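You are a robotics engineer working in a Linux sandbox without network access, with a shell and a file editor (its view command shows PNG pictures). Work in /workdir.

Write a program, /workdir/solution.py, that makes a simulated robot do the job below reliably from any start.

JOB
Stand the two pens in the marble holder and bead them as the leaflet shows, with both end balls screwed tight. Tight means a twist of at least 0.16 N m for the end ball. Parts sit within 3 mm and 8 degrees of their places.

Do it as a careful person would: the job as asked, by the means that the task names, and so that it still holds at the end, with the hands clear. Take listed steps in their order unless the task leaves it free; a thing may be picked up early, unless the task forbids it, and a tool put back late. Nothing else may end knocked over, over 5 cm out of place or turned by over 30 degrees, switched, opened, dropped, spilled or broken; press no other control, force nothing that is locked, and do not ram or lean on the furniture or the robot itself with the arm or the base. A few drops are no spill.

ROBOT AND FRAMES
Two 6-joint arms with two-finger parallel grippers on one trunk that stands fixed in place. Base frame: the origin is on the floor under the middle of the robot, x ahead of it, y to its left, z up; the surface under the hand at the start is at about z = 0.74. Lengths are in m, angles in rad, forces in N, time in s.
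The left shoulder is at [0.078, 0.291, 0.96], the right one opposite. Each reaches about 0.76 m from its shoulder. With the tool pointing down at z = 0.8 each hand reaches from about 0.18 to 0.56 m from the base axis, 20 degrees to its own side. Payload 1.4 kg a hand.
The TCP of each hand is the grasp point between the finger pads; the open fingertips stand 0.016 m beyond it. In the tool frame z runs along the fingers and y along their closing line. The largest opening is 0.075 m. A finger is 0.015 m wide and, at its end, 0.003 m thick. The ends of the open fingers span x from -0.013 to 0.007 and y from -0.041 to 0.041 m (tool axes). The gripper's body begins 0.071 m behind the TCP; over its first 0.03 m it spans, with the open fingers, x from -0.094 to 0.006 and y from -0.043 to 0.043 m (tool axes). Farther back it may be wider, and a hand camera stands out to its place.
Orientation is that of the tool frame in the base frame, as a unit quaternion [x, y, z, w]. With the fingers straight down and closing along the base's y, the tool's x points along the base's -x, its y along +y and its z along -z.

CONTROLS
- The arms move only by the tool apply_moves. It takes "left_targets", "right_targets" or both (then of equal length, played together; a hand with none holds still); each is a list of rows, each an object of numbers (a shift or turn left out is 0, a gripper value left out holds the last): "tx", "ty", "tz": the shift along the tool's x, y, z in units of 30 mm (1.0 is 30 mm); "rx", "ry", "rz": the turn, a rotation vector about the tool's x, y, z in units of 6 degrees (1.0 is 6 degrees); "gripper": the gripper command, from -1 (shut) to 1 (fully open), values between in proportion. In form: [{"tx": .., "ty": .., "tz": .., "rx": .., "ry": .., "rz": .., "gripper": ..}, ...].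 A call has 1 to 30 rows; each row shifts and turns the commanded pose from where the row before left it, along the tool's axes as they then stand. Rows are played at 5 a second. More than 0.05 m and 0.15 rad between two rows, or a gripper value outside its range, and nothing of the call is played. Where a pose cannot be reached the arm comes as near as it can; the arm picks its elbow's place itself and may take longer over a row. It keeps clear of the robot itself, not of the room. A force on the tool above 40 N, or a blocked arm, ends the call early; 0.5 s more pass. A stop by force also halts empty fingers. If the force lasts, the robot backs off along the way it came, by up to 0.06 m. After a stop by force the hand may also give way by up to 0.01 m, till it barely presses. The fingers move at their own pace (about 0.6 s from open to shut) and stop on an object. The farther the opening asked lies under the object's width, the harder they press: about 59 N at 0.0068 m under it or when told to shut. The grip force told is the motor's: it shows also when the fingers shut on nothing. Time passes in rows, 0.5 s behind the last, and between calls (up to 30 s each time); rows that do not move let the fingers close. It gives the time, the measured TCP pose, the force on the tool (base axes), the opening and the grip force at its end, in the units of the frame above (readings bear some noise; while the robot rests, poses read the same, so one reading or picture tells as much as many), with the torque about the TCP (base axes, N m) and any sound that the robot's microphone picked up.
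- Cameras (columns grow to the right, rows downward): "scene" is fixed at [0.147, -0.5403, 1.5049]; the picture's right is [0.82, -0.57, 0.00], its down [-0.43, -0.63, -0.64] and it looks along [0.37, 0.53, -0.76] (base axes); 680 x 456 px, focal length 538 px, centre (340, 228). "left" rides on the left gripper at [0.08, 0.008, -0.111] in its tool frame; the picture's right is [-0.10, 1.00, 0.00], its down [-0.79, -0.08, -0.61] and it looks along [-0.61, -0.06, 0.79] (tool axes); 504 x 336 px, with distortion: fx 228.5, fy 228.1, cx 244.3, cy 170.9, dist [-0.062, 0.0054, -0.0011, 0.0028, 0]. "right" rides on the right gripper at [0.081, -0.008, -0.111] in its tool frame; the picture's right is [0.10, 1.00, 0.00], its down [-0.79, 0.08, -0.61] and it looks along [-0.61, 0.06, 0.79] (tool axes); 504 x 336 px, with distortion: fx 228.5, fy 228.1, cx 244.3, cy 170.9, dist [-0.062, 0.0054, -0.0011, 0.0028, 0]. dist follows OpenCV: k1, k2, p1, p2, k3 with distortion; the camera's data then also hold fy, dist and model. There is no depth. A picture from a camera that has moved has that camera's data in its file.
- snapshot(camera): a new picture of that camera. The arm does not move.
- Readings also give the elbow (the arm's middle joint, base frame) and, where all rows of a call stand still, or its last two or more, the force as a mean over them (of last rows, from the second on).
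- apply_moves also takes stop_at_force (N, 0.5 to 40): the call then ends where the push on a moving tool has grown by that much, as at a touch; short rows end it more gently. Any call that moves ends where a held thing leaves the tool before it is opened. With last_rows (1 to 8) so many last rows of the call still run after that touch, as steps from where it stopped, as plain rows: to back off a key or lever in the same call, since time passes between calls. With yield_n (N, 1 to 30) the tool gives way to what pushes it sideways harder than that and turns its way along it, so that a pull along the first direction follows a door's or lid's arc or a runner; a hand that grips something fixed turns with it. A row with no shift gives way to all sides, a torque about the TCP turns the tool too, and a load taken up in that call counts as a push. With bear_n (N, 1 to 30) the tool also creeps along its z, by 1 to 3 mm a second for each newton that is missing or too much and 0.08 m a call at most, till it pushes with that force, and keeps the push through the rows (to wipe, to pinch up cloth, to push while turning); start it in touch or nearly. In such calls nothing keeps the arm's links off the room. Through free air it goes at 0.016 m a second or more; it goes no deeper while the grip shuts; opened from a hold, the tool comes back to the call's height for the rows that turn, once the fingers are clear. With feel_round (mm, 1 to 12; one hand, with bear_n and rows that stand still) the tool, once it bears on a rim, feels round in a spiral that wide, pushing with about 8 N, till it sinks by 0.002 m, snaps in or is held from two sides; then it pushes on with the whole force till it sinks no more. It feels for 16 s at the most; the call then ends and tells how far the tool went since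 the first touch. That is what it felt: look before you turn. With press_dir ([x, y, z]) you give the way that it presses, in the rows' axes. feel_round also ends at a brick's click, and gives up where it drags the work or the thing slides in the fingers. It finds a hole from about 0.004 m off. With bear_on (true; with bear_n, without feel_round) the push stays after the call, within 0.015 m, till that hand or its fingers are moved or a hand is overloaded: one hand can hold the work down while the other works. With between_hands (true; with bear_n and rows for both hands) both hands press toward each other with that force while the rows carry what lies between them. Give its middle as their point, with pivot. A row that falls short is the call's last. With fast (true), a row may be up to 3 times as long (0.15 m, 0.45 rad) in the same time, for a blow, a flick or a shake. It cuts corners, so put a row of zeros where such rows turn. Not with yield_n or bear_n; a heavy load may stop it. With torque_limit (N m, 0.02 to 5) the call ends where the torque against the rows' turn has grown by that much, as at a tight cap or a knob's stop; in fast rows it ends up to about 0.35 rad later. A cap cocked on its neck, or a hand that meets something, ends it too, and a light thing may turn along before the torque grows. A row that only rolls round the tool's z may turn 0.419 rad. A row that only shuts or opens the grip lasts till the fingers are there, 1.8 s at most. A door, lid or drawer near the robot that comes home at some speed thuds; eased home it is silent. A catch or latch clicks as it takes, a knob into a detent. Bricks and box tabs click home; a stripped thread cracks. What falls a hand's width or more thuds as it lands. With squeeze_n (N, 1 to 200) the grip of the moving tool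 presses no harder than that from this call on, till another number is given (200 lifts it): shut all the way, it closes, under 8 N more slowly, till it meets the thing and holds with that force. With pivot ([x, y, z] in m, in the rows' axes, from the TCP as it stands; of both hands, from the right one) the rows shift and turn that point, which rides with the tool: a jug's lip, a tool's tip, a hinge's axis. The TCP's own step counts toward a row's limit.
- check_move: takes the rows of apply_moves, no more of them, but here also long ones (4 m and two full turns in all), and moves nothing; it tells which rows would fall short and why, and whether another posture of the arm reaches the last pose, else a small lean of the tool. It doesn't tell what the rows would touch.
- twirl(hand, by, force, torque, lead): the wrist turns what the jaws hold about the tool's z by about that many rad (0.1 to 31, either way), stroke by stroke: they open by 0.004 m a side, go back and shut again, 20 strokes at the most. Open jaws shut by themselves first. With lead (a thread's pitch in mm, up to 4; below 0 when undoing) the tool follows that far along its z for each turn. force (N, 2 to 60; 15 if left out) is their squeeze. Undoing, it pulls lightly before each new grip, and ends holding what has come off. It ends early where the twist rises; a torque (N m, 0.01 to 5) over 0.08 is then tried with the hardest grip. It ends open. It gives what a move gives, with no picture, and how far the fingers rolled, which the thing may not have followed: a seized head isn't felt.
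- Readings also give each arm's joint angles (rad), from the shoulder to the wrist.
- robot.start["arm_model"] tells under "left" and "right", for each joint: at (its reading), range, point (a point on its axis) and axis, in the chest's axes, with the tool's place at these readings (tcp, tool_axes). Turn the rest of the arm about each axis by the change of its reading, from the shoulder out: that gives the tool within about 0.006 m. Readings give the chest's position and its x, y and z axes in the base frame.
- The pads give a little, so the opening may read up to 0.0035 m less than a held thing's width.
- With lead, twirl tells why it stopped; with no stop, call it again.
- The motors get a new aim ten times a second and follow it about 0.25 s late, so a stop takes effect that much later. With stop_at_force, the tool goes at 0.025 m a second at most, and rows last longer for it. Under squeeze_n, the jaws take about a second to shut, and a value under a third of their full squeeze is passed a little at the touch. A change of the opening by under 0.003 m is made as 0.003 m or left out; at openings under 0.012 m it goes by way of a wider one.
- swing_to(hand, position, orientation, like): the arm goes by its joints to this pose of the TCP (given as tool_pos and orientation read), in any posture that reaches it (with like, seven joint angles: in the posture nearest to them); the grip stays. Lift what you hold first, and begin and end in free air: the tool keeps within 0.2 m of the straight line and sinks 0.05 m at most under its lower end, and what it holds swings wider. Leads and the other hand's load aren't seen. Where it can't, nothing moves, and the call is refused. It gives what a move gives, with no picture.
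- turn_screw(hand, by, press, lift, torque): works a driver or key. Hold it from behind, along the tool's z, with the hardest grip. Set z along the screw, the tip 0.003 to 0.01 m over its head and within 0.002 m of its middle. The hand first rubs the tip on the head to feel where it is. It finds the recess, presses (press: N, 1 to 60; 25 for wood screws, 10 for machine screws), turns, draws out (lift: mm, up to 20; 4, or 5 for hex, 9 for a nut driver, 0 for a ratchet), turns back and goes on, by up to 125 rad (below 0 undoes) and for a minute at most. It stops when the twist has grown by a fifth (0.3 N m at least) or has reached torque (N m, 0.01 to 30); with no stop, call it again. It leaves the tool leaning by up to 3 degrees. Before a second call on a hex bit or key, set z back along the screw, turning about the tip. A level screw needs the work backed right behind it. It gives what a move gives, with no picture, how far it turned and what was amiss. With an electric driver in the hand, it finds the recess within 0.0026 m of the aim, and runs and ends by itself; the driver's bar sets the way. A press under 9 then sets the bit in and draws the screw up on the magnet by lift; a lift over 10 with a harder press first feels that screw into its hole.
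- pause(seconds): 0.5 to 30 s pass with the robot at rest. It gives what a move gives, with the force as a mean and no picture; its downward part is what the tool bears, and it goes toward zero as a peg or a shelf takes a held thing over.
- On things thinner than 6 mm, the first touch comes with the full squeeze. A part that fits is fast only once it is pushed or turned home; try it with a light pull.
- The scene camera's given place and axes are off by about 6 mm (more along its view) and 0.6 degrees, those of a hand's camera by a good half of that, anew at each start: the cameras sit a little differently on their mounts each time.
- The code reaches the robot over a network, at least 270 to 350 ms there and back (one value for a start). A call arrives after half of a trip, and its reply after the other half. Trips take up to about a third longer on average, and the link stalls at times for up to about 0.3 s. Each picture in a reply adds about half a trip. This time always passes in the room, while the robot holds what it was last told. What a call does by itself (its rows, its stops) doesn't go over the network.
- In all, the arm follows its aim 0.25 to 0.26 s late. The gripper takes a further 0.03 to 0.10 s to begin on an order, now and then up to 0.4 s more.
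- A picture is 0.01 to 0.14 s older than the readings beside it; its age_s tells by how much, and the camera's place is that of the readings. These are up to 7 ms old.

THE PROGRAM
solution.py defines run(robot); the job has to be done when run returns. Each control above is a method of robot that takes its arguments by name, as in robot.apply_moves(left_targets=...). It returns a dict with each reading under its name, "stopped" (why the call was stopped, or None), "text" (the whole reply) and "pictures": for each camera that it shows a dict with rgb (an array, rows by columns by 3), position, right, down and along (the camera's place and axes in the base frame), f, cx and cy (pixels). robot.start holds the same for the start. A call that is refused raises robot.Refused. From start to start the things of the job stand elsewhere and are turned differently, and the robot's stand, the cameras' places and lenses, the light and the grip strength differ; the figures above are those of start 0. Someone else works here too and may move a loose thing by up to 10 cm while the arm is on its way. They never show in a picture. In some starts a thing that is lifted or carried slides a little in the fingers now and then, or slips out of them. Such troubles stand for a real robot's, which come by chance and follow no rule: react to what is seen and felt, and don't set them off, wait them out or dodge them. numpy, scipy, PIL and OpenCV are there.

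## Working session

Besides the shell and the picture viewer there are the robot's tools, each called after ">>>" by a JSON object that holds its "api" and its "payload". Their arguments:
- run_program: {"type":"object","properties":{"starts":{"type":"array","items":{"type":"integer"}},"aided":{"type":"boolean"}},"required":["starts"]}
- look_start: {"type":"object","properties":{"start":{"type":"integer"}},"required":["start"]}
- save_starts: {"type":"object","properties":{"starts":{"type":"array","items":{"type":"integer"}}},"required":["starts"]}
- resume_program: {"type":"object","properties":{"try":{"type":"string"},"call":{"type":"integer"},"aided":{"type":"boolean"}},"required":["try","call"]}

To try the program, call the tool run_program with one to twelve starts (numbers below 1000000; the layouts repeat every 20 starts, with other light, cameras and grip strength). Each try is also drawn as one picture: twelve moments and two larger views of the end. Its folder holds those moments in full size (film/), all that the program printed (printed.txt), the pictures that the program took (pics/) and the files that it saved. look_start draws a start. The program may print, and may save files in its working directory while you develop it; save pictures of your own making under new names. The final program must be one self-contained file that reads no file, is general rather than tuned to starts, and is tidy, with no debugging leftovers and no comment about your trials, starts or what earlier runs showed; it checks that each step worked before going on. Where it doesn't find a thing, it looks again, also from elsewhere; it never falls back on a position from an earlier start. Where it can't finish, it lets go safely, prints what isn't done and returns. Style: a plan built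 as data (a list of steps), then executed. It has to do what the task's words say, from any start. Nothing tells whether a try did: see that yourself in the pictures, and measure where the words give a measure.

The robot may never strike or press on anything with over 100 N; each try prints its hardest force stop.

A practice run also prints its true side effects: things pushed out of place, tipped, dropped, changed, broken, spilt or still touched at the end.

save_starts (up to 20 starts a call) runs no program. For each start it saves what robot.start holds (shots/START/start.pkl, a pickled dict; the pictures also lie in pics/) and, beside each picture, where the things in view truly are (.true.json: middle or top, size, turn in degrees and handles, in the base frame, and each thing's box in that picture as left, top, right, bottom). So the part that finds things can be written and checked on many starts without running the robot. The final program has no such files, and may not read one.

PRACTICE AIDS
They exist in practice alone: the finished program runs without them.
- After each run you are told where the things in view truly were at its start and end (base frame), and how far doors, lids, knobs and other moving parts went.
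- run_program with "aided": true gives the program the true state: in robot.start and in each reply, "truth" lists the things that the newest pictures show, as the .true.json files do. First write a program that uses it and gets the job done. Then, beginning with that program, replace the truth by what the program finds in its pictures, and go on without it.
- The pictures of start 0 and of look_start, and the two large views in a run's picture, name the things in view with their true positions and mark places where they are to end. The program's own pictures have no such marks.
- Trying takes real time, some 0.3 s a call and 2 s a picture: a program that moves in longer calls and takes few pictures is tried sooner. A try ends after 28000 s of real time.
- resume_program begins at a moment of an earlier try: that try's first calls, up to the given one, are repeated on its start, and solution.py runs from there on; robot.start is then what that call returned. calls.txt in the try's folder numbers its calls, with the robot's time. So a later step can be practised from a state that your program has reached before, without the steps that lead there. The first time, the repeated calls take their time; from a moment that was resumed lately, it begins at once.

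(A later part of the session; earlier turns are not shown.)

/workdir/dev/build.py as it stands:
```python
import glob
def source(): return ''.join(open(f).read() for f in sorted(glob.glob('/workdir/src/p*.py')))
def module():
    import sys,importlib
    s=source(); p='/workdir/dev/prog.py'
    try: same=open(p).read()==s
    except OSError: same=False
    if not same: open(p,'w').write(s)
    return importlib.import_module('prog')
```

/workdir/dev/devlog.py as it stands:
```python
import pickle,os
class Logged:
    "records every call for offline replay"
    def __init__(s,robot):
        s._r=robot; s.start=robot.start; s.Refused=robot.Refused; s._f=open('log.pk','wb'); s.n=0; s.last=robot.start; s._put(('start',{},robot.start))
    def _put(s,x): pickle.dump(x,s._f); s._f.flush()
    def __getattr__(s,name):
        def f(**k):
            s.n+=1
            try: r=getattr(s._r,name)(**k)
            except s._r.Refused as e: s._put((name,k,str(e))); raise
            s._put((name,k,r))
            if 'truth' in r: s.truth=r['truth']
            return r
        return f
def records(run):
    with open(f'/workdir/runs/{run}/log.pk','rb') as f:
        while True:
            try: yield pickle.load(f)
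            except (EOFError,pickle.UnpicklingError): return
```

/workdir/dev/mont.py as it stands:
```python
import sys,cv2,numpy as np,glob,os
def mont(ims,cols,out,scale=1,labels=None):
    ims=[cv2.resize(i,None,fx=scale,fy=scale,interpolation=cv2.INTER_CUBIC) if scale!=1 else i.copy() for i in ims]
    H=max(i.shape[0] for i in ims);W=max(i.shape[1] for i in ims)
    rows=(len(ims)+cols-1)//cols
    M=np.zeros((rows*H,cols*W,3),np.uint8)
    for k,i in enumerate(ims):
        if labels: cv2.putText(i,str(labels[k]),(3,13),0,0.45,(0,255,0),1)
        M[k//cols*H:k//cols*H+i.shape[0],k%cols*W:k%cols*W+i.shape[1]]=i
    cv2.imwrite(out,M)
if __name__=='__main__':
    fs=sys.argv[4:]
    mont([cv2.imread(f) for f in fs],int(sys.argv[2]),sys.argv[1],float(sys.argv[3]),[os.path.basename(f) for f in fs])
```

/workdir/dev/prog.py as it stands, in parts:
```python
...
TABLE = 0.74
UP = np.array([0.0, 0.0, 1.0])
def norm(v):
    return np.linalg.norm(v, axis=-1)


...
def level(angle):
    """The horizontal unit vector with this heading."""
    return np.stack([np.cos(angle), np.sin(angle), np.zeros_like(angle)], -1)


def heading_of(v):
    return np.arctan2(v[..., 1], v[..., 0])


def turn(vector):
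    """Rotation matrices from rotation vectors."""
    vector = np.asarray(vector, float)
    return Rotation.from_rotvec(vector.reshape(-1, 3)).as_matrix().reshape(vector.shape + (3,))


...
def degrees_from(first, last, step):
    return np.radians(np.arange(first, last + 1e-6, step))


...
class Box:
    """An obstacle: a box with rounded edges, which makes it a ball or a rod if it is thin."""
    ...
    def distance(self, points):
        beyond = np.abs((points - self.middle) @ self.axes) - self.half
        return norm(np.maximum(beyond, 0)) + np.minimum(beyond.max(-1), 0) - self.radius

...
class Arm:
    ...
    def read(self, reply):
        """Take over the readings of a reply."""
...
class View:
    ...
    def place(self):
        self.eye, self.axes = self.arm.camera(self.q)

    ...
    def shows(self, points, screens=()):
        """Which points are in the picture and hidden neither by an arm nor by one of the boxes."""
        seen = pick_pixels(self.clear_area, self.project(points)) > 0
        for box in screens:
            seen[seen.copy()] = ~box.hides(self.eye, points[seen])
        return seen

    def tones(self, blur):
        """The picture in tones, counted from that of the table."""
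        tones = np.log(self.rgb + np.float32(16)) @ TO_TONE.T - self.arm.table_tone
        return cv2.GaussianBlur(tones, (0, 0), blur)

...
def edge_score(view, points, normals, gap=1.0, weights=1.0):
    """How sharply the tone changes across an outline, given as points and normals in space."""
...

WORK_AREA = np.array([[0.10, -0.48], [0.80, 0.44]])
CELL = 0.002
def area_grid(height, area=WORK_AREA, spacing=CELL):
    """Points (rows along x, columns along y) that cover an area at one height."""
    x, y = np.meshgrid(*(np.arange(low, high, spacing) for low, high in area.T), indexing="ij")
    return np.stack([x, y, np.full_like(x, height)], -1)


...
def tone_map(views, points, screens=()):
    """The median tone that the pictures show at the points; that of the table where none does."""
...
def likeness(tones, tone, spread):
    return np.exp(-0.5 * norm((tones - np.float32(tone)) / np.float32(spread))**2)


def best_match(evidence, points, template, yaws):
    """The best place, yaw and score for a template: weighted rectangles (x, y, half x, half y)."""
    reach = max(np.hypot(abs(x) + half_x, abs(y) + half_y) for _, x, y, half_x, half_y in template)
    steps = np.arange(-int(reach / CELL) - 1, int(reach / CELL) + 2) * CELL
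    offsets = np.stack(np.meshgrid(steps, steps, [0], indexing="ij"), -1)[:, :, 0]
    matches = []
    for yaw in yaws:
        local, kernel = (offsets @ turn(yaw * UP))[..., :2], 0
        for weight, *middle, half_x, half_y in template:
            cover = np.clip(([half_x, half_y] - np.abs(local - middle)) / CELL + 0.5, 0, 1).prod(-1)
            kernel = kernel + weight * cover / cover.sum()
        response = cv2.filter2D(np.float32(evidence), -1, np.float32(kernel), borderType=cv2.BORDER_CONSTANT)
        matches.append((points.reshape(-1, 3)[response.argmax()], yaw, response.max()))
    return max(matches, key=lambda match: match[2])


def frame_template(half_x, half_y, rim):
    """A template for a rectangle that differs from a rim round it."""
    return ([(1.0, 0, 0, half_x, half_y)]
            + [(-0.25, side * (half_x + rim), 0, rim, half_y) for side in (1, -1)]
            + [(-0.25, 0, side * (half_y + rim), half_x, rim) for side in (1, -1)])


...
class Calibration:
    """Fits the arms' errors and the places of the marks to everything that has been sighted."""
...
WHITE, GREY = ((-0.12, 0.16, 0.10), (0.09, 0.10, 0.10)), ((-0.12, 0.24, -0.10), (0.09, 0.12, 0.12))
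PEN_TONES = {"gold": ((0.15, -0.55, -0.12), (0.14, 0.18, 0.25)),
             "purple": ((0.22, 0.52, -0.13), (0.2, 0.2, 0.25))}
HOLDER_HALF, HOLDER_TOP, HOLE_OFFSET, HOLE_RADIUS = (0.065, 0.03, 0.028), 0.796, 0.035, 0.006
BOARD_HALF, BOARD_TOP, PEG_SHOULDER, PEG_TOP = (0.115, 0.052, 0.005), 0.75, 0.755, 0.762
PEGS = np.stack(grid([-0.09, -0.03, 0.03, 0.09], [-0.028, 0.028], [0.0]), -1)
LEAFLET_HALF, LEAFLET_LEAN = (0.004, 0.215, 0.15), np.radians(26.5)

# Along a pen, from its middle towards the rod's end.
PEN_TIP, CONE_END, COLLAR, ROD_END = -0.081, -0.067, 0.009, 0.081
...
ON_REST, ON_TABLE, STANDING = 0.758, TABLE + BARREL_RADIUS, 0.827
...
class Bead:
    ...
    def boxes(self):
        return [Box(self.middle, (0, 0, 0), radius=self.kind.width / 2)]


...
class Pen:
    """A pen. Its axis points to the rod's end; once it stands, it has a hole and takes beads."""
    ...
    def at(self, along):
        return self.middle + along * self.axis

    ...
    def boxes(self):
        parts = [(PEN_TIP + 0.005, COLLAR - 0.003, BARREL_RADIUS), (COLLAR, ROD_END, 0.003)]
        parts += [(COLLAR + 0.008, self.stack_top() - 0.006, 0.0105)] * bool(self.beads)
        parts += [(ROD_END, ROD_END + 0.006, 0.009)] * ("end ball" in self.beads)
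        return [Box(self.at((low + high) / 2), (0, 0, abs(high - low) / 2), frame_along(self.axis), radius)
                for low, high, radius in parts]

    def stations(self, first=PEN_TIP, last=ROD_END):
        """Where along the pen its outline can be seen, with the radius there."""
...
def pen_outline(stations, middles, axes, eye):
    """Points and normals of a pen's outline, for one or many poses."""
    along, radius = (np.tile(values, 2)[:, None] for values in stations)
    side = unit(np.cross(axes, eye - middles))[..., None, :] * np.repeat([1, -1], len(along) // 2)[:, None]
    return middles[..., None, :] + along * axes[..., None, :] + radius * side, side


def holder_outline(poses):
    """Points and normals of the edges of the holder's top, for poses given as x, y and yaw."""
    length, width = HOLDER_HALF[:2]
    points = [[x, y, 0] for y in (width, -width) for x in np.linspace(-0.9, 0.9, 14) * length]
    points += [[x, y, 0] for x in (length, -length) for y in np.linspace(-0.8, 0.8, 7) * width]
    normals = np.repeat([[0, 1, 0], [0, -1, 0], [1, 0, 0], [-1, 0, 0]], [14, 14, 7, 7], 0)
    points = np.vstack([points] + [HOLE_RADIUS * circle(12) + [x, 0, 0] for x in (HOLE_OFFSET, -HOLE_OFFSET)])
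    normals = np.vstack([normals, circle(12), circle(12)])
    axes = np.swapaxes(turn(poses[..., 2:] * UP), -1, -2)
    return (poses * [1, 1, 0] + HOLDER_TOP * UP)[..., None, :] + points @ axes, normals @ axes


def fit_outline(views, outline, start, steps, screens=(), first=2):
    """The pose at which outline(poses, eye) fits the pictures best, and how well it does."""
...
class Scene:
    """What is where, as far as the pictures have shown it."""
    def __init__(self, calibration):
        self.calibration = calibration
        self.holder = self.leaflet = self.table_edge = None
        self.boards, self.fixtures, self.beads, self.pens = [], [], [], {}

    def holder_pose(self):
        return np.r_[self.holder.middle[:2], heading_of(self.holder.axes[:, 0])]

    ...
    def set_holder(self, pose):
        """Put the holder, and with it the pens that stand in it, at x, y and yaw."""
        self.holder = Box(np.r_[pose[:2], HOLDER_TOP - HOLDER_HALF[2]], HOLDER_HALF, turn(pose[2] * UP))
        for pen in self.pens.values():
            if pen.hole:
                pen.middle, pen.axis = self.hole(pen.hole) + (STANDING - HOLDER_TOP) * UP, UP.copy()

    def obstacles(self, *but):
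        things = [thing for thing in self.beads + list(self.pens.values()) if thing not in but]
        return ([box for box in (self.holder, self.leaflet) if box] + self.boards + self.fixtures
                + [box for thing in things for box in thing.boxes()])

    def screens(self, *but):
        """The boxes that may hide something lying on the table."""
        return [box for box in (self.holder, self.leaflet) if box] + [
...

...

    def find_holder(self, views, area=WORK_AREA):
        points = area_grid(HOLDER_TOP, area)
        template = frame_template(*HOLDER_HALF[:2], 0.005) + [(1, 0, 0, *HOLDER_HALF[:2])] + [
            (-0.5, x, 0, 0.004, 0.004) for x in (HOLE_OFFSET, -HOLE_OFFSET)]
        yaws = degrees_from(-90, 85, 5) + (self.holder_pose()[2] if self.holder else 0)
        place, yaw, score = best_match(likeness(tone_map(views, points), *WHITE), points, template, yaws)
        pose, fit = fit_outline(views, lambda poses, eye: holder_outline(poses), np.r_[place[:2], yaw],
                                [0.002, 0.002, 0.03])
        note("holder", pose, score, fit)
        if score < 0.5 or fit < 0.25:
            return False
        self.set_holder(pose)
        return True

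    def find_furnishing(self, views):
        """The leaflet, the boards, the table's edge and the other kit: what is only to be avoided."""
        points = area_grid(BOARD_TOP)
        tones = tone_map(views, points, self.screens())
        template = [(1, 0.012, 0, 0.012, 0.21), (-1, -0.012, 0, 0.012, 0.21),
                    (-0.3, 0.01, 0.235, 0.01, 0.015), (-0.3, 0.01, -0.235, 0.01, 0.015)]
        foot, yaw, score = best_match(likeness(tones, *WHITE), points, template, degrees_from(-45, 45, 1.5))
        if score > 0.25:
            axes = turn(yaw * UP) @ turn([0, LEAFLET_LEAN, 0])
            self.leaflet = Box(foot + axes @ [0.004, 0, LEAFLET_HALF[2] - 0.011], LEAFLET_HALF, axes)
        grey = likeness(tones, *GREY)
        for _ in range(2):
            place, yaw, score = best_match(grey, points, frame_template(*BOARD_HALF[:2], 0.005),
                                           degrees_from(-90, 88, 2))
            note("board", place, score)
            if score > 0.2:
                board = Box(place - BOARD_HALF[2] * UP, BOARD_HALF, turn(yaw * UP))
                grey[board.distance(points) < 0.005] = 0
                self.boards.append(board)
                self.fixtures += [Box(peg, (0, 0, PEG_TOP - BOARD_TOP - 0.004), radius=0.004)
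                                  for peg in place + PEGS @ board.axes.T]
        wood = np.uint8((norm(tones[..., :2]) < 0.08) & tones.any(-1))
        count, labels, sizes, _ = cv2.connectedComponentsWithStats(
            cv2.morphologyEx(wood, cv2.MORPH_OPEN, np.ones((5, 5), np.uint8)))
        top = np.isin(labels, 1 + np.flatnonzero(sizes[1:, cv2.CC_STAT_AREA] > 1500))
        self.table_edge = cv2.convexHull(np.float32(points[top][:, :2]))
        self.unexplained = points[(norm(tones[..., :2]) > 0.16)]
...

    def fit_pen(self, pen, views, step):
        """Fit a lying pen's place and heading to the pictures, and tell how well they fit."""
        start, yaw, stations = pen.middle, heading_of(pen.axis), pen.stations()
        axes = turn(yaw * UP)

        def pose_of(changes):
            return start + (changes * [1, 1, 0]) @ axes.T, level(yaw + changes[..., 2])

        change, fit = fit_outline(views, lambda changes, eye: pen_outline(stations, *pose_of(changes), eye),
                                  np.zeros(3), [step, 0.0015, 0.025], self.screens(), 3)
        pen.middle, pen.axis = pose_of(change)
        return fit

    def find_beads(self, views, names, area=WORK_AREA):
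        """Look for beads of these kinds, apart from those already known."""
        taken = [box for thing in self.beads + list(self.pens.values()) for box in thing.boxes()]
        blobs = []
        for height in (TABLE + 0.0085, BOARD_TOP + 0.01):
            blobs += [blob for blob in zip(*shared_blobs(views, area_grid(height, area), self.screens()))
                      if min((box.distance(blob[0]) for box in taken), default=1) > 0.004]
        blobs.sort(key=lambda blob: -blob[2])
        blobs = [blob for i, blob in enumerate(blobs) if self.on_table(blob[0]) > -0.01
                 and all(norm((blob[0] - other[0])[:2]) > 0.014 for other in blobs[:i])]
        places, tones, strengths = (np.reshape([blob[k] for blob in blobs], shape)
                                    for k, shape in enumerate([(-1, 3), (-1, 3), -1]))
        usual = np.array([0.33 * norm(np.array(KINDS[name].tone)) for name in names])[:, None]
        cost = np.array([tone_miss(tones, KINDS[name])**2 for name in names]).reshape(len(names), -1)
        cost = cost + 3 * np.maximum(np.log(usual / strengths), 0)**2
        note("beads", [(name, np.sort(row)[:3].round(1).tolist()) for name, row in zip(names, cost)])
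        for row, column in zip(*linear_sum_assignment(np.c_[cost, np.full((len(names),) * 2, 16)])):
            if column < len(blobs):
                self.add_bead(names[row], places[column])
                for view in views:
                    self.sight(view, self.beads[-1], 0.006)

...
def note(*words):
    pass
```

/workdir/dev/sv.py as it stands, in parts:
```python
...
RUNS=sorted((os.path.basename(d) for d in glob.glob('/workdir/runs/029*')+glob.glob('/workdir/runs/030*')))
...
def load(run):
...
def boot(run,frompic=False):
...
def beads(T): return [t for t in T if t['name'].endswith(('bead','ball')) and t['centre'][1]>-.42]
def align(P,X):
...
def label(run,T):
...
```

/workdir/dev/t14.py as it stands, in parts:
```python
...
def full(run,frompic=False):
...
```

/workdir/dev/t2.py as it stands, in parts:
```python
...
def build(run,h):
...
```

View /workdir/tmp/m2.png

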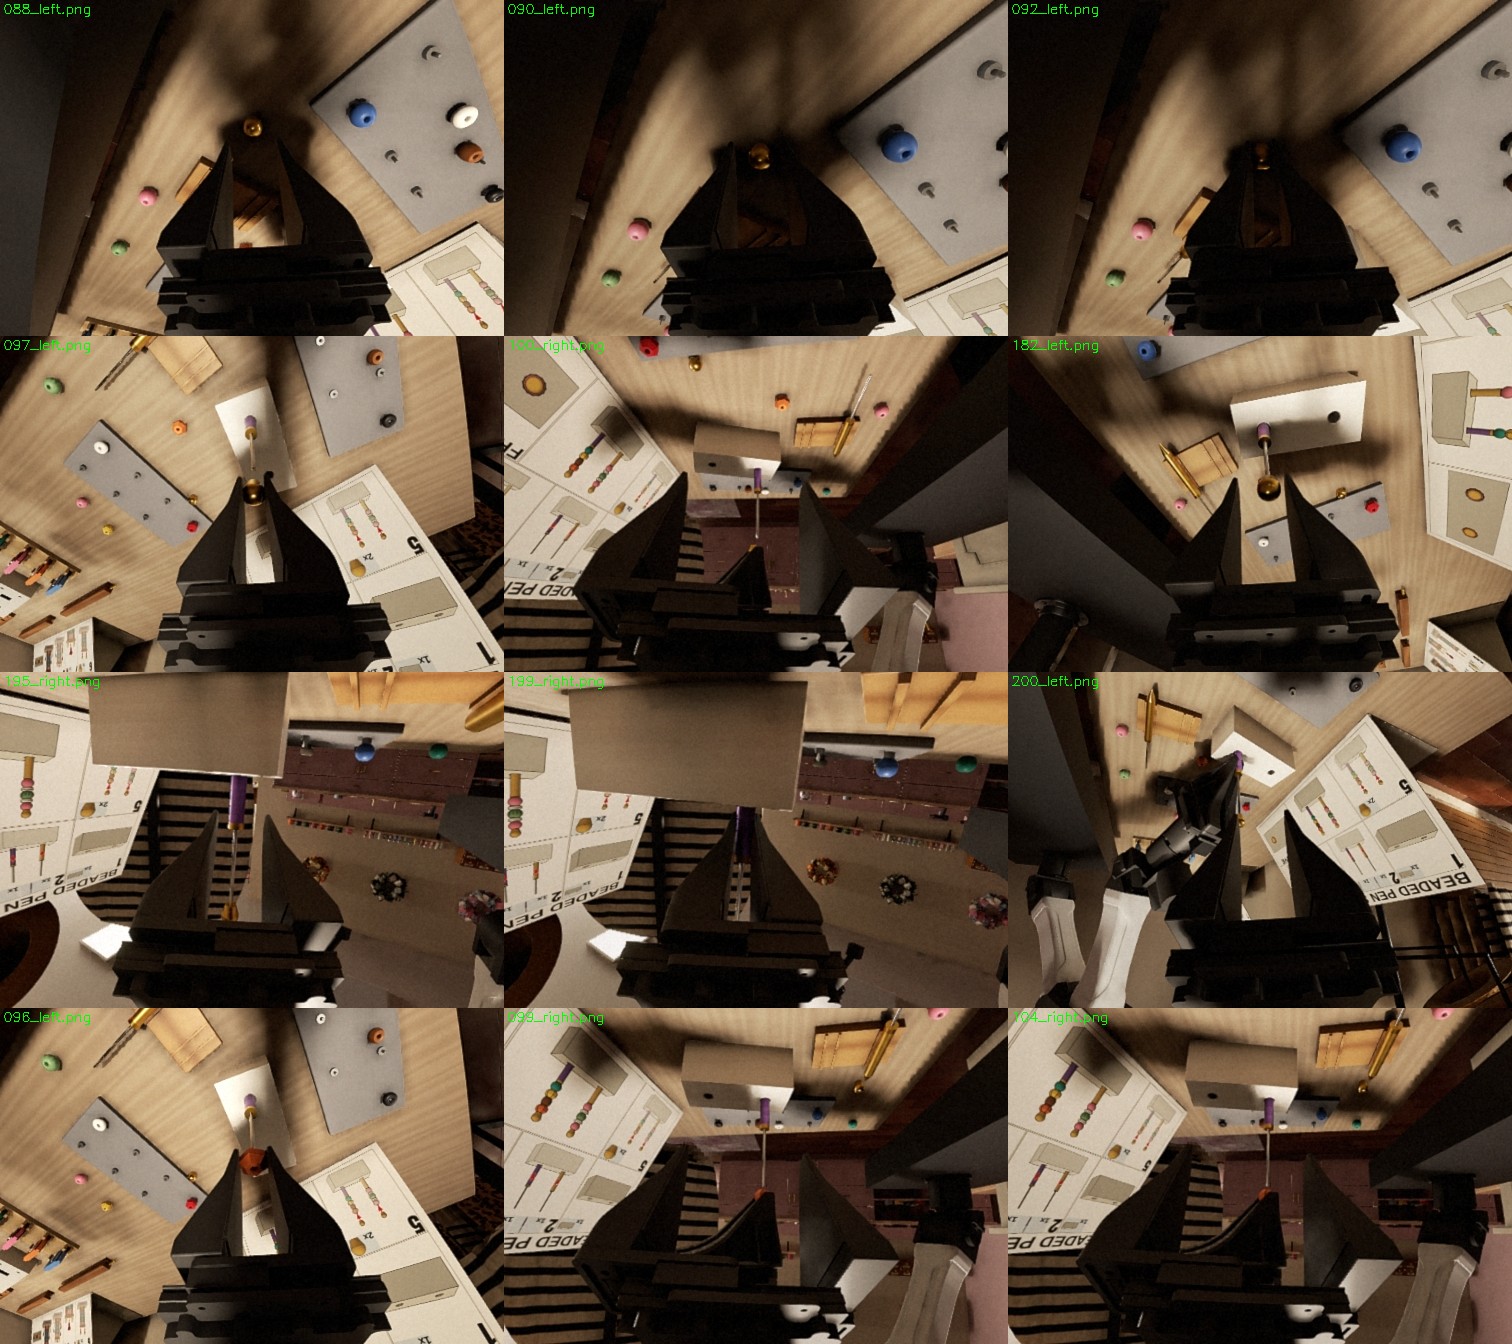

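```bash
cd /workdir; cat >> dev/sv.py <<'EOF'
def cboot(run):
    "boot, cached"
    f=f'/workdir/tmp/boot_{run}.pk'
    if not os.path.exists(f):
        A,V,T,C,e=boot(run); P=np.array([m.place for m in C.marks]); X=np.array([b['centre'] for b in beads(T)]); R,t=align(P,X)
        pickle.dump(([(a.error,a.expected_error,a.table_tone) for a in A],R,t),open(f,'wb'))
    E,R,t=pickle.load(open(f,'rb')); A,V,T=load(run); label(run,T); C=Calibration(A); C.views=V
    for a,e in zip(A,E): a.error,a.expected_error,a.table_tone=e
    for v in V: v.place()
    for x in T: x['p']=R.T@(np.array(x['centre'])-t); x['y']=np.radians(x['yaw'])-np.arctan2(R[1,0],R[0,0])
    return A,V,T,C
def show(tones):
    im=np.stack([tones[...,2]*2+tones[...,1]*.7,tones[...,2]*2,tones[...,2]*2+tones[...,0]*.7],-1)
    return np.uint8(np.clip(128+im*200,0,255))[::-1,::-1].copy()
EOF
cat > dev/t15.py <<'EOF'
from sv import *
ims=[]
for run in RUNS[int(sys.argv[1])::2]:
    A,V,T,C=cboot(run); h=[x for x in T if x['kind']=='holder'][0]
    P=area_grid(HOLDER_TOP,np.array([[.1,-.7],[.8,.44]])); t=tone_map(V,P); loc=(P-h['p'])@turn(h['y']*UP); m=(abs(loc[...,0])<.055)&(abs(loc[...,1])<.022)
    print(run[-2:],np.median(t[m],0),[a.table_tone for a in A]); cv2.imwrite(f'/workdir/tmp/top{run[-2:]}.png',show(t))
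    cv2.imwrite(f'/workdir/tmp/flat{run[-2:]}.png',show(tone_map(V,area_grid(.75,np.array([[.1,-.7],[.8,.44]])))))
EOF
cd dev; python3 t15.py 0 > ../tmp/a.txt & python3 t15.py 1 > ../tmp/b.txt; wait; sort ../tmp/a.txt ../tmp/b.txt; cd ..; python3 dev/mont.py tmp/m.png 4 0.66 tmp/flat[45]?.png
```

```text
40 [-0.11  0.16  0.09] [array([ 0.11, -0.16,  1.85], dtype=float32), array([ 0.14, -0.19,  1.79], dtype=float32)]
41 [-0.1   0.18  0.09] [array([ 0.09, -0.18,  1.85], dtype=float32), array([ 0.16, -0.22,  1.85], dtype=float32)]
42 [-0.13  0.17  0.13] [array([ 0.16, -0.21,  1.78], dtype=float32), array([ 0.21, -0.23,  1.75], dtype=float32)]
43 [-0.13  0.18  0.14] [array([ 0.13, -0.21,  1.79], dtype=float32), array([ 0.15, -0.21,  1.77], dtype=float32)]
44 [-0.12  0.16  0.13] [array([ 0.13, -0.19,  1.79], dtype=float32), array([ 0.13, -0.19,  1.78], dtype=float32)]
45 [-0.13  0.17  0.12] [array([ 0.18, -0.21,  1.74], dtype=float32), array([ 0.19, -0.24,  1.76], dtype=float32)]
46 [-0.15  0.19  0.13] [array([ 0.15, -0.22,  1.79], dtype=float32), array([ 0.16, -0.21,  1.74], dtype=float32)]
47 [-0.12  0.16  0.12] [array([ 0.15, -0.19,  1.84], dtype=float32), array([ 0.11, -0.19,  1.79], dtype=float32)]
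48 [-0.14  0.2   0.12] [array([ 0.15, -0.22,  1.72], dtype=float32), array([ 0.15, -0.22,  1.75], dtype=float32)]
49 [-0.11  0.16  0.11] [array([ 0.12, -0.19,  1.81], dtype=float32), array([ 0.14, -0.22,  1.82], dtype=float32)]
50 [-0.1   0.14  0.09] [array([ 0.12, -0.17,  1.84], dtype=float32), array([ 0.11, -0.16,  1.84], dtype=float32)]
51 [-0.11  0.12  0.08] [array([ 0.11, -0.12,  1.87], dtype=float32), array([ 0.12, -0.15,  1.87], dtype=float32)]
52 [-0.11  0.16  0.12] [array([ 0.11, -0.18,  1.84], dtype=float32), array([ 0.1 , -0.19,  1.78], dtype=float32)]
53 [-0.13  0.19  0.13] [array([ 0.13, -0.21,  1.82], dtype=float32), array([ 0.14, -0.22,  1.76], dtype=float32)]
54 [-0.09  0.15  0.09] [array([ 0.12, -0.17,  1.85], dtype=float32), array([ 0.09, -0.15,  1.85], dtype=float32)]
55 [-0.12  0.13  0.09] [array([ 0.12, -0.14,  1.85], dtype=float32), array([ 0.13, -0.15,  1.85], dtype=float32)]
56 [-0.12  0.19  0.11] [array([ 0.11, -0.18,  1.84], dtype=float32), array([ 0.14, -0.21,  1.8 ], dtype=float32)]
57 [-0.13  0.2   0.11] [array([ 0.13, -0.21,  1.84], dtype=float32), array([ 0.15, -0.23,  1.78], dtype=float32)]
58 [-0.13  0.18  0.13] [array([ 0.17, -0.23,  1.79], dtype=float32), array([ 0.14, -0.21,  1.8 ], dtype=float32)]
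59 [-0.16  0.18  0.13] [array([ 0.17, -0.21,  1.72], dtype=float32), array([ 0.22, -0.24,  1.71], dtype=float32)]
```

View /workdir/tmp/m.png

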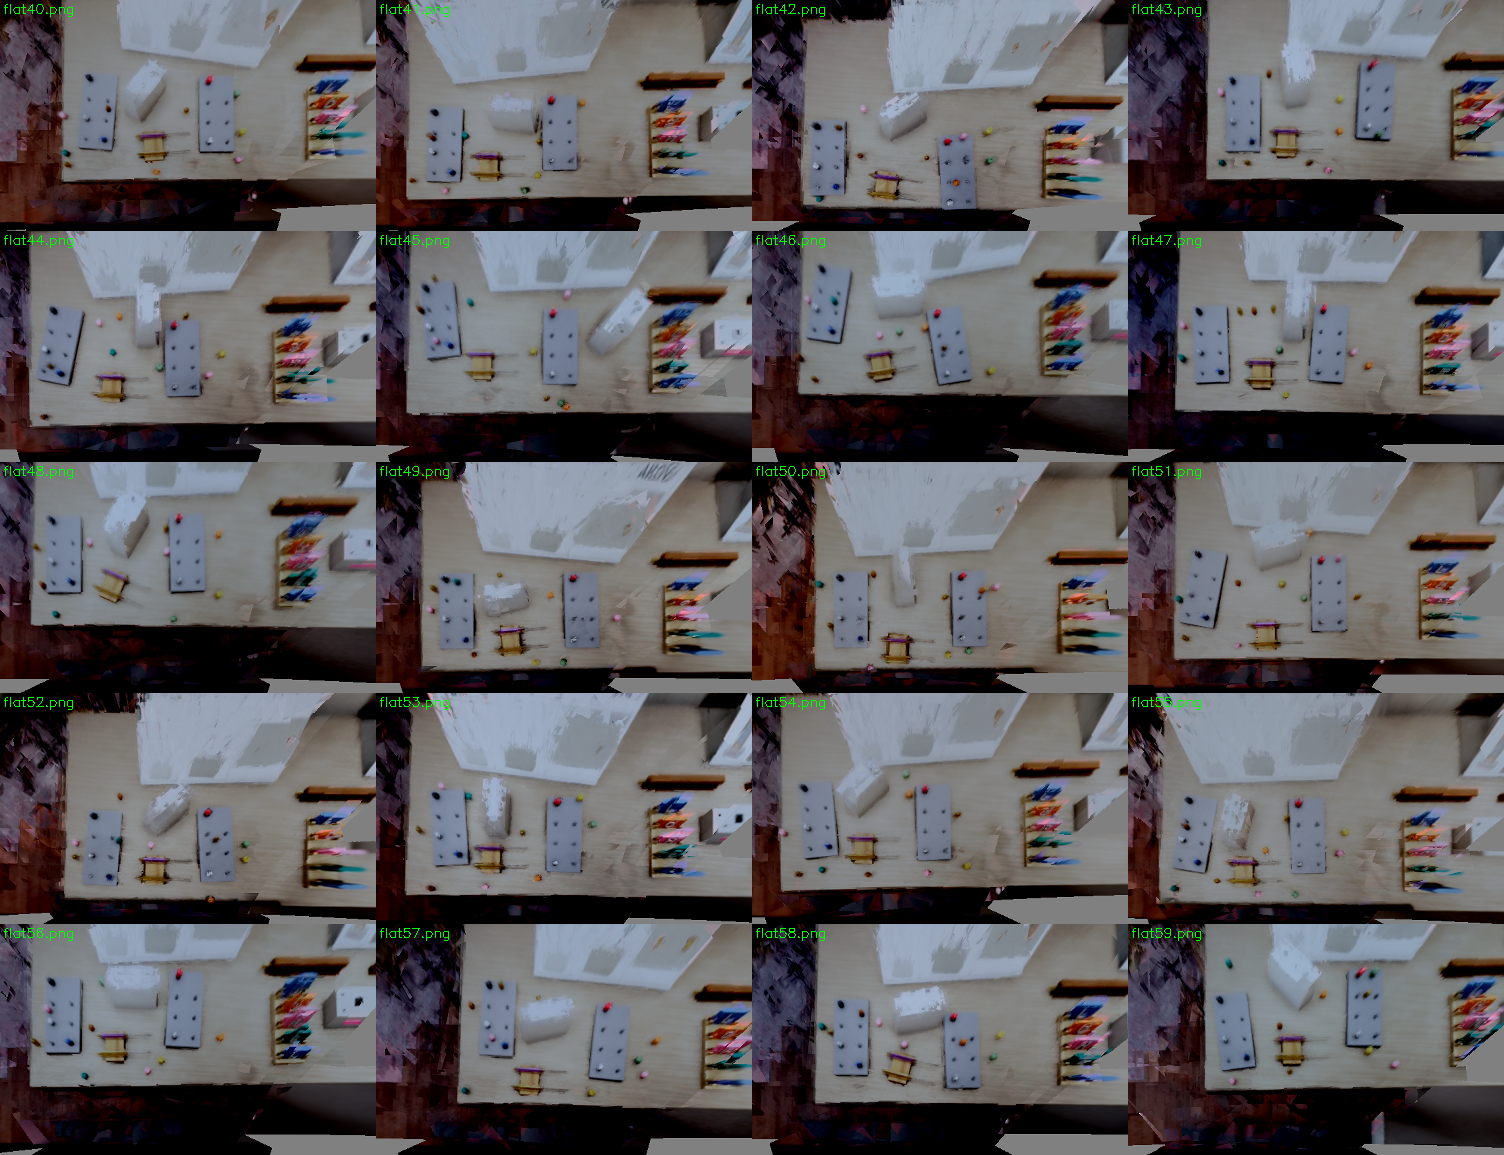

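```bash
cd /workdir; python3 dev/mont.py tmp/m.png 3 0.9 tmp/top4[4567].png tmp/top5[19].png
```

```text
(no output)
```

View /workdir/tmp/m.png

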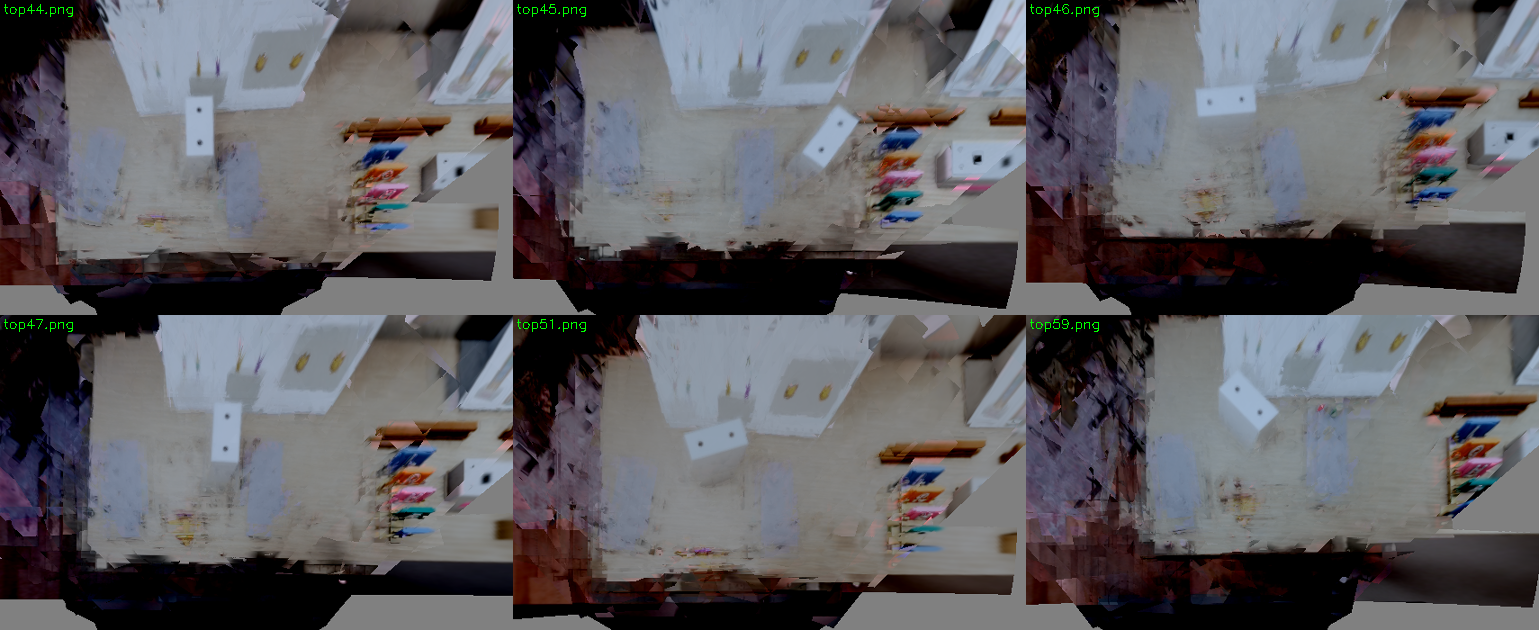

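```bash
cd /workdir/dev; cat > t15.py <<'EOF'
from sv import *
import prog
for run in RUNS[int(sys.argv[1])::2]:
    A,V,T,C=cboot(run); h=[x for x in T if x['kind']=='holder'][0]; S=Scene(C); N=[]; prog.note=lambda *w:N.append(w)
    S.find_holder(V); print(run[-2:],(N[0][1][:2]-h['p'][:2])*1e3,np.array(N[0][2:]))
EOF
python3 t15.py 0 > ../tmp/a.txt & python3 t15.py 1 > ../tmp/b.txt; wait; sort ../tmp/a.txt ../tmp/b.txt
```

```text
40 [-0.69  0.04] [1.35 0.34]
41 [-0.09  0.11] [1.42 0.39]
42 [-2.02  0.91] [1.22 0.3 ]
43 [1.2  0.58] [0.75 0.35]
44 [-1.25 -0.09] [1.26 0.38]
45 [-1.65 -0.53] [1.03 0.36]
46 [ 160.04 -114.15] [0.66 0.2 ]
47 [-0.33  0.35] [1.18 0.39]
48 [ 192.6  -128.38] [0.74 0.19]
49 [0.   0.37] [1.55 0.44]
50 [-0.3  0.1] [1.53 0.4 ]
51 [1.13 0.69] [1.25 0.34]
52 [-2.38  1.19] [1.34 0.3 ]
53 [-1.12 -0.31] [1.19 0.37]
54 [-1.18  0.59] [1.22 0.35]
55 [-1.13  0.12] [1.55 0.36]
56 [-2.01 -1.22] [0.97 0.32]
57 [-0.88  1.31] [1.13 0.36]
58 [-1.72  0.2 ] [1.06 0.36]
59 [ 167.62 -121.13] [0.8  0.21]
```

```bash
cd /workdir; python3 - <<'EOF'
import re
p='src/p2b_maps.py'; s=open(p).read()
a=s.index('def best_match('); b=s.index('def frame_template')
s=s[:a]+'''def matches(evidence, points, template, yaws, count=1):
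    """The best places, with yaw and score, for a template of weighted rectangles (x, y, half x, half y)."""
    reach = max(np.hypot(abs(x) + half_x, abs(y) + half_y) for _, x, y, half_x, half_y in template)
    steps = np.arange(-int(reach / CELL) - 1, int(reach / CELL) + 2) * CELL
    offsets = np.stack(np.meshgrid(steps, steps, [0], indexing="ij"), -1)[:, :, 0]
    scores, best_yaws = np.full(evidence.shape, -9, np.float32), np.zeros(evidence.shape)
    for yaw in yaws:
        local, kernel = (offsets @ turn(yaw * UP))[..., :2], 0
        for weight, *middle, half_x, half_y in template:
            cover = np.clip(([half_x, half_y] - np.abs(local - middle)) / CELL + 0.5, 0, 1).prod(-1)
            kernel = kernel + weight * cover / cover.sum()
        response = cv2.filter2D(np.float32(evidence), -1, np.float32(kernel), borderType=cv2.BORDER_CONSTANT)
        best_yaws[response > scores] = yaw
        scores = np.maximum(scores, response)
    found = scores == cv2.dilate(scores, np.ones((21, 21), np.uint8))
    order = np.argsort(-scores[found])[:count]
    return list(zip(points[found][order], best_yaws[found][order], scores[found][order]))


def patches(mask, points, least):
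    """The points of each connected patch of a mask that is larger than an area."""
    _, labels, sizes, _ = cv2.connectedComponentsWithStats(np.uint8(mask))
    return [np.float32(points[labels == label, :2])
            for label in 1 + np.flatnonzero(sizes[1:, cv2.CC_STAT_AREA] * CELL**2 > least)]


def smoothed(mask, operation, span):
    return cv2.morphologyEx(np.uint8(mask), operation, np.ones((span, span), np.uint8))


'''+s[b:]
s=s.replace('WORK_AREA = np.array([[0.10, -0.48], [0.80, 0.44]])','WORK_AREA = np.array([[0.10, -0.56], [0.80, 0.44]])')
open(p,'w').write(s)

p='src/p4_scene.py'; s=open(p).read()
a=s.index('    def find_holder('); b=s.index('    def fit_pen(')
s=s[:a]+'''    def find_holder(self, views, area=WORK_AREA):
        """Look for the holder's white top with its two dark holes."""
        points = area_grid(HOLDER_TOP, area)
        tones = tone_map(views, points)
        dent = np.clip(tones[..., 2] - cv2.medianBlur(np.ascontiguousarray(tones[..., 2]), 5)
                       + tones[..., 2] - cv2.GaussianBlur(tones[..., 2], (0, 0), 5), -0.2, 0)
        template = frame_template(*HOLDER_HALF[:2], 0.005) + [(1, 0, 0, *HOLDER_HALF[:2])] + [
            (-0.5, x, 0, 0.004, 0.004) for x in (HOLE_OFFSET, -HOLE_OFFSET)]
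        yaws = degrees_from(-90, 85, 5) + (self.holder_pose()[2] if self.holder else 0)
        fits = [fit_outline(views, holder_outline, np.r_[place[:2], yaw], [0.002, 0.002, 0.03])
                for place, yaw, _ in matches(likeness(tones, *WHITE) + 4 * dent, points, template, yaws, 4)]
        pose, fit = max(fits, key=lambda fit: fit[1])
        note("holder", pose, *[f[1] for f in fits])
        if fit > 0.25:
            self.set_holder(pose)
        return fit > 0.25

    def find_furnishing(self, views):
        """The leaflet, the boards, the table's edge and other kit: what is only to be avoided."""
        points = area_grid(BOARD_TOP)
        tones = tone_map(views, points, self.screens())
        template = [(1, 0.012, 0, 0.012, 0.21), (-1, -0.012, 0, 0.012, 0.21),
                    (-0.3, 0.01, 0.235, 0.01, 0.015), (-0.3, 0.01, -0.235, 0.01, 0.015)]
        foot, yaw, score = matches(likeness(tones, *WHITE), points, template, degrees_from(-45, 45, 1.5))[0]
        if score > 0.25:
            axes = turn(yaw * UP) @ turn([0, LEAFLET_LEAN, 0])
            self.leaflet = Box(foot + axes @ [0.004, 0, LEAFLET_HALF[2] - 0.011], LEAFLET_HALF, axes)
        self.find_boards(tones, points)
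        wood = smoothed((norm(tones[..., :2]) < 0.08) & tones.any(-1), cv2.MORPH_OPEN, 5)
        self.table_edge = cv2.convexHull(np.vstack(patches(wood, points, 0.006)))
        inside = np.zeros(wood.shape, np.uint8)
        cv2.fillConvexPoly(inside, np.int32((self.table_edge - WORK_AREA[0])[..., ::-1] / CELL), 1)
        coloured = (norm(tones[..., :2]) > 0.16) & (norm(tones[..., :2] - GREY[0][:2]) > 0.2)
        coloured &= (smoothed(inside, cv2.MORPH_ERODE, 7) > 0) & (points[..., 0] < 0.7)
        for board in self.boards:
            coloured &= board.distance(points) > 0.002
        self.kit = []
        for patch in patches(smoothed(smoothed(coloured, cv2.MORPH_OPEN, 3), cv2.MORPH_CLOSE, 5), points, 0.0015):
            middle, size, angle = cv2.minAreaRect(patch)
            height = REST_HEIGHT if self.on_table(np.array(middle), 0) and middle[1] > KIT_BEGINS else KIT_HEIGHT
            self.kit.append(Box(np.r_[middle, TABLE], np.r_[np.divide(size, 2), height], turn(np.radians(angle) * UP)))

    def find_boards(self, tones, points):
        self.boards = []
        for place, yaw, score in matches(likeness(tones, *GREY), points, frame_template(*BOARD_HALF[:2], 0.005),
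                                         degrees_from(-90, 88, 2), 6):
            if score > 0.2 and len(self.boards) < 2 and all(b.distance(place) > 0.05 for b in self.boards):
                self.boards.append(Box(place - BOARD_HALF[2] * UP, BOARD_HALF, turn(yaw * UP)))

    def on_table(self, point, margin):
        return cv2.pointPolygonTest(self.table_edge, point[:2].tolist(), True) > margin

    def find_pen(self, name, views, area=WORK_AREA):
        """Look for a pen that lies on the rest or on the table. Its rod tells which way round."""
        template = [(1, 0, 0, 0.032, 0.004), (-0.5, 0, 0.012, 0.032, 0.003), (-0.5, 0, -0.012, 0.032, 0.003)]
        found = []
        for height in (ON_REST, ON_TABLE):
            points = area_grid(height, area)
            evidence = likeness(tone_map(views, points, self.screens()), *PEN_TONES[name])
            place, yaw, score = matches(evidence, points, template, degrees_from(0, 175, 5))[0]
            for way in (yaw, yaw + np.pi) if score > 0.15 else ():
                pen = Pen(name, place + 0.033 * level(way), level(way))
                fit = self.fit_pen(pen, views, 0.005)
                rod = [edge_score(view, *pen_outline(pen.stations(0.03), pen.middle, pen.axis, view.eye))
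                       for view in views if view.shows(pen.at(np.array([[0.03], [ROD_END]])), self.screens()).all()]
                found.append((fit + 0.5 * np.median(rod or 0), fit, pen))
        note(name, [f[0] for f in found], [f[1] for f in found])
        _, fit, pen = max(found, key=lambda option: option[0], default=(0, 0, None))
        if fit > 0.25:
            self.pens[name] = pen
        return fit > 0.25

'''+s[b:]
s=s.replace('def holder_outline(poses):','def holder_outline(poses, _eye):')
s=s.replace("LEAFLET_HALF, LEAFLET_LEAN = (0.004, 0.215, 0.15), np.radians(26.5)","LEAFLET_HALF, LEAFLET_LEAN = (0.004, 0.215, 0.15), np.radians(26.5)\nREST_HEIGHT, KIT_HEIGHT, KIT_BEGINS = 0.015, 0.07, -0.3")
s=s.replace("self.boards, self.fixtures, self.beads, self.pens = [], [], [], {}","self.boards, self.kit, self.beads, self.pens = [], [], [], {}")
s=s.replace('''        return ([box for box in (self.holder, self.leaflet) if box] + self.boards + self.fixtures
''','''        pegs = [Box(board.middle + board.axes @ peg, (0, 0, PEG_TOP - board.middle[2] - 0.004), radius=0.004)
                for board in self.boards for peg in PEGS]
        return ([box for box in (self.holder, self.leaflet) if box] + self.boards + pegs + self.kit
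''')
s=s.replace("self.on_table(blob[0]) > -0.01","self.on_table(blob[0], -0.01)")
s=s.replace('''        taken = [box for thing in self.beads + list(self.pens.values()) for box in thing.boxes()]
''','''        taken = [box for thing in self.beads + list(self.pens.values()) for box in thing.boxes()]
        taken += [Box(box.middle, box.half, box.axes, 0.015) for box in self.kit if box.half[2] == KIT_HEIGHT]
''')
open(p,'w').write(s)
EOF
cd dev; cat > t15.py <<'EOF'
from sv import *
import prog
for run in RUNS[int(sys.argv[1])::2]:
    A,V,T,C=cboot(run); h=[x for x in T if x['kind']=='holder'][0]; S=Scene(C); N=[]; prog.note=lambda *w:N.append(w)
    S.find_holder(V); S.find_furnishing(V); S.find_pen('gold',V); S.find_pen('purple',V)
    print(run[-2:],'%.1f'%(norm(N[0][1][:2]-h['p'][:2])*1e3),np.array(N[0][2:]),len(S.boards),*[np.array(n[1]) for n in N[1:]],[int(np.degrees(heading_of(p.axis))) for p in S.pens.values()])
    im=cv2.imread(f'/workdir/tmp/flat{run[-2:]}.png')
    for b in S.kit+S.boards+[S.holder]:
        c=b.middle+np.array([[1,1,0],[1,-1,0],[-1,-1,0],[-1,1,0]])*b.half@b.axes.T
        cv2.polylines(im,[np.int32(np.c_[(.44-c[:,1])/CELL,(.8-c[:,0])/CELL])],True,(0,255,255) if b.half[2]>.06 else (0,255,0))
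    cv2.imwrite(f'/workdir/tmp/kit{run[-2:]}.png',im[60:])
EOF
python3 -c "import build; build.module()"; python3 t15.py 0 > ../tmp/a.txt & python3 t15.py 1 > ../tmp/b.txt; wait; sort ../tmp/a.txt ../tmp/b.txt; cd ..;  python3 dev/mont.py tmp/m.png 4 0.66 tmp/kit[45]?.png
```

```text
40 0.7 [0.34 0.19 0.21 0.19] 2 [0.42 0.6  0.38 0.51] [0.45 0.62 0.45 0.53] [-87, -86]
41 0.1 [0.39 0.24 0.21 0.21] 2 [0.56 0.62 0.53 0.53] [0.51 0.72 0.47 0.51] [-90, -90]
42 2.2 [0.3  0.23 0.24 0.16] 2 [0.44 0.6  0.43 0.6 ] [0.44 0.69 0.46 0.65] [-98, -97]
43 1.3 [0.35 0.18 0.19 0.17] 2 [0.47 0.62 0.63 0.49] [0.45 0.64 0.42 0.52] [92, -92]
44 1.2 [0.38 0.19 0.23 0.22] 2 [0.44 0.66 0.44 0.51] [0.45 0.63 0.45 0.52] [-92, -92]
45 1.7 [0.36 0.22 0.2  0.2 ] 2 [0.43 0.48 0.45 0.46] [0.61 0.53 0.7  0.5 ] [-90, 93]
46 3.2 [0.3  0.2  0.21 0.18] 2 [0.45 0.59 0.44 0.47] [0.43 0.58 0.44 0.48] [-81, -81]
47 0.5 [0.39 0.23 0.19 0.22] 2 [0.48 0.64 0.51 0.49] [0.48 0.66 0.45 0.5 ] [-90, -91]
48 1.2 [0.32 0.19 0.21 0.17] 2 [0.39 0.5  0.42 0.44] [0.43 0.55 0.4  0.44] [-113, -113]
49 0.4 [0.44 0.28 0.27 0.2 ] 2 [0.48 0.65 0.5  0.52] [0.43 0.6  0.4  0.55] [-84, -84]
50 0.3 [0.4  0.24 0.21 0.21] 2 [0.5  0.61 0.47 0.58] [0.53 0.63] [-92, -91]
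51 1.3 [0.34 0.19 0.19 0.17] 2 [0.51 0.58 0.51 0.43] [0.4  0.6  0.39 0.51] [-88, -88]
52 2.7 [0.3  0.19 0.19 0.18] 2 [0.52 0.65 0.4  0.54] [0.45 0.65 0.39 0.57] [-92, -92]
53 1.2 [0.37 0.19 0.21 0.26] 2 [0.6  0.71 0.59 0.59] [0.52 0.59 0.54 0.53] [-90, -90]
54 1.3 [0.35 0.19 0.2  0.14] 2 [0.59 0.6  0.63 0.51] [0.45 0.57 0.44 0.79] [88, -55]
55 1.1 [0.36 0.23 0.2  0.2 ] 2 [0.59 0.58 0.56 0.51] [0.48 0.69 0.4  0.56] [91, -90]
56 2.3 [0.32 0.22 0.18 0.17] 2 [0.48 0.62 0.52 0.52] [0.52 0.64 0.48 0.54] [-89, -90]
57 1.6 [0.36 0.21 0.2  0.22] 2 [0.4  0.66 0.41 0.54] [0.44 0.67 0.47 0.53] [-94, -94]
58 1.7 [0.36 0.22 0.2  0.2 ] 2 [0.49 0.64 0.48 0.54] [0.45 0.65 0.42 0.55] [-104, -103]
59 0.8 [0.34 0.24 0.21 0.2 ] 2 [0.48 0.6  0.44 0.5 ] [0.45 0.67 0.45 0.53] [-88, -88]
```

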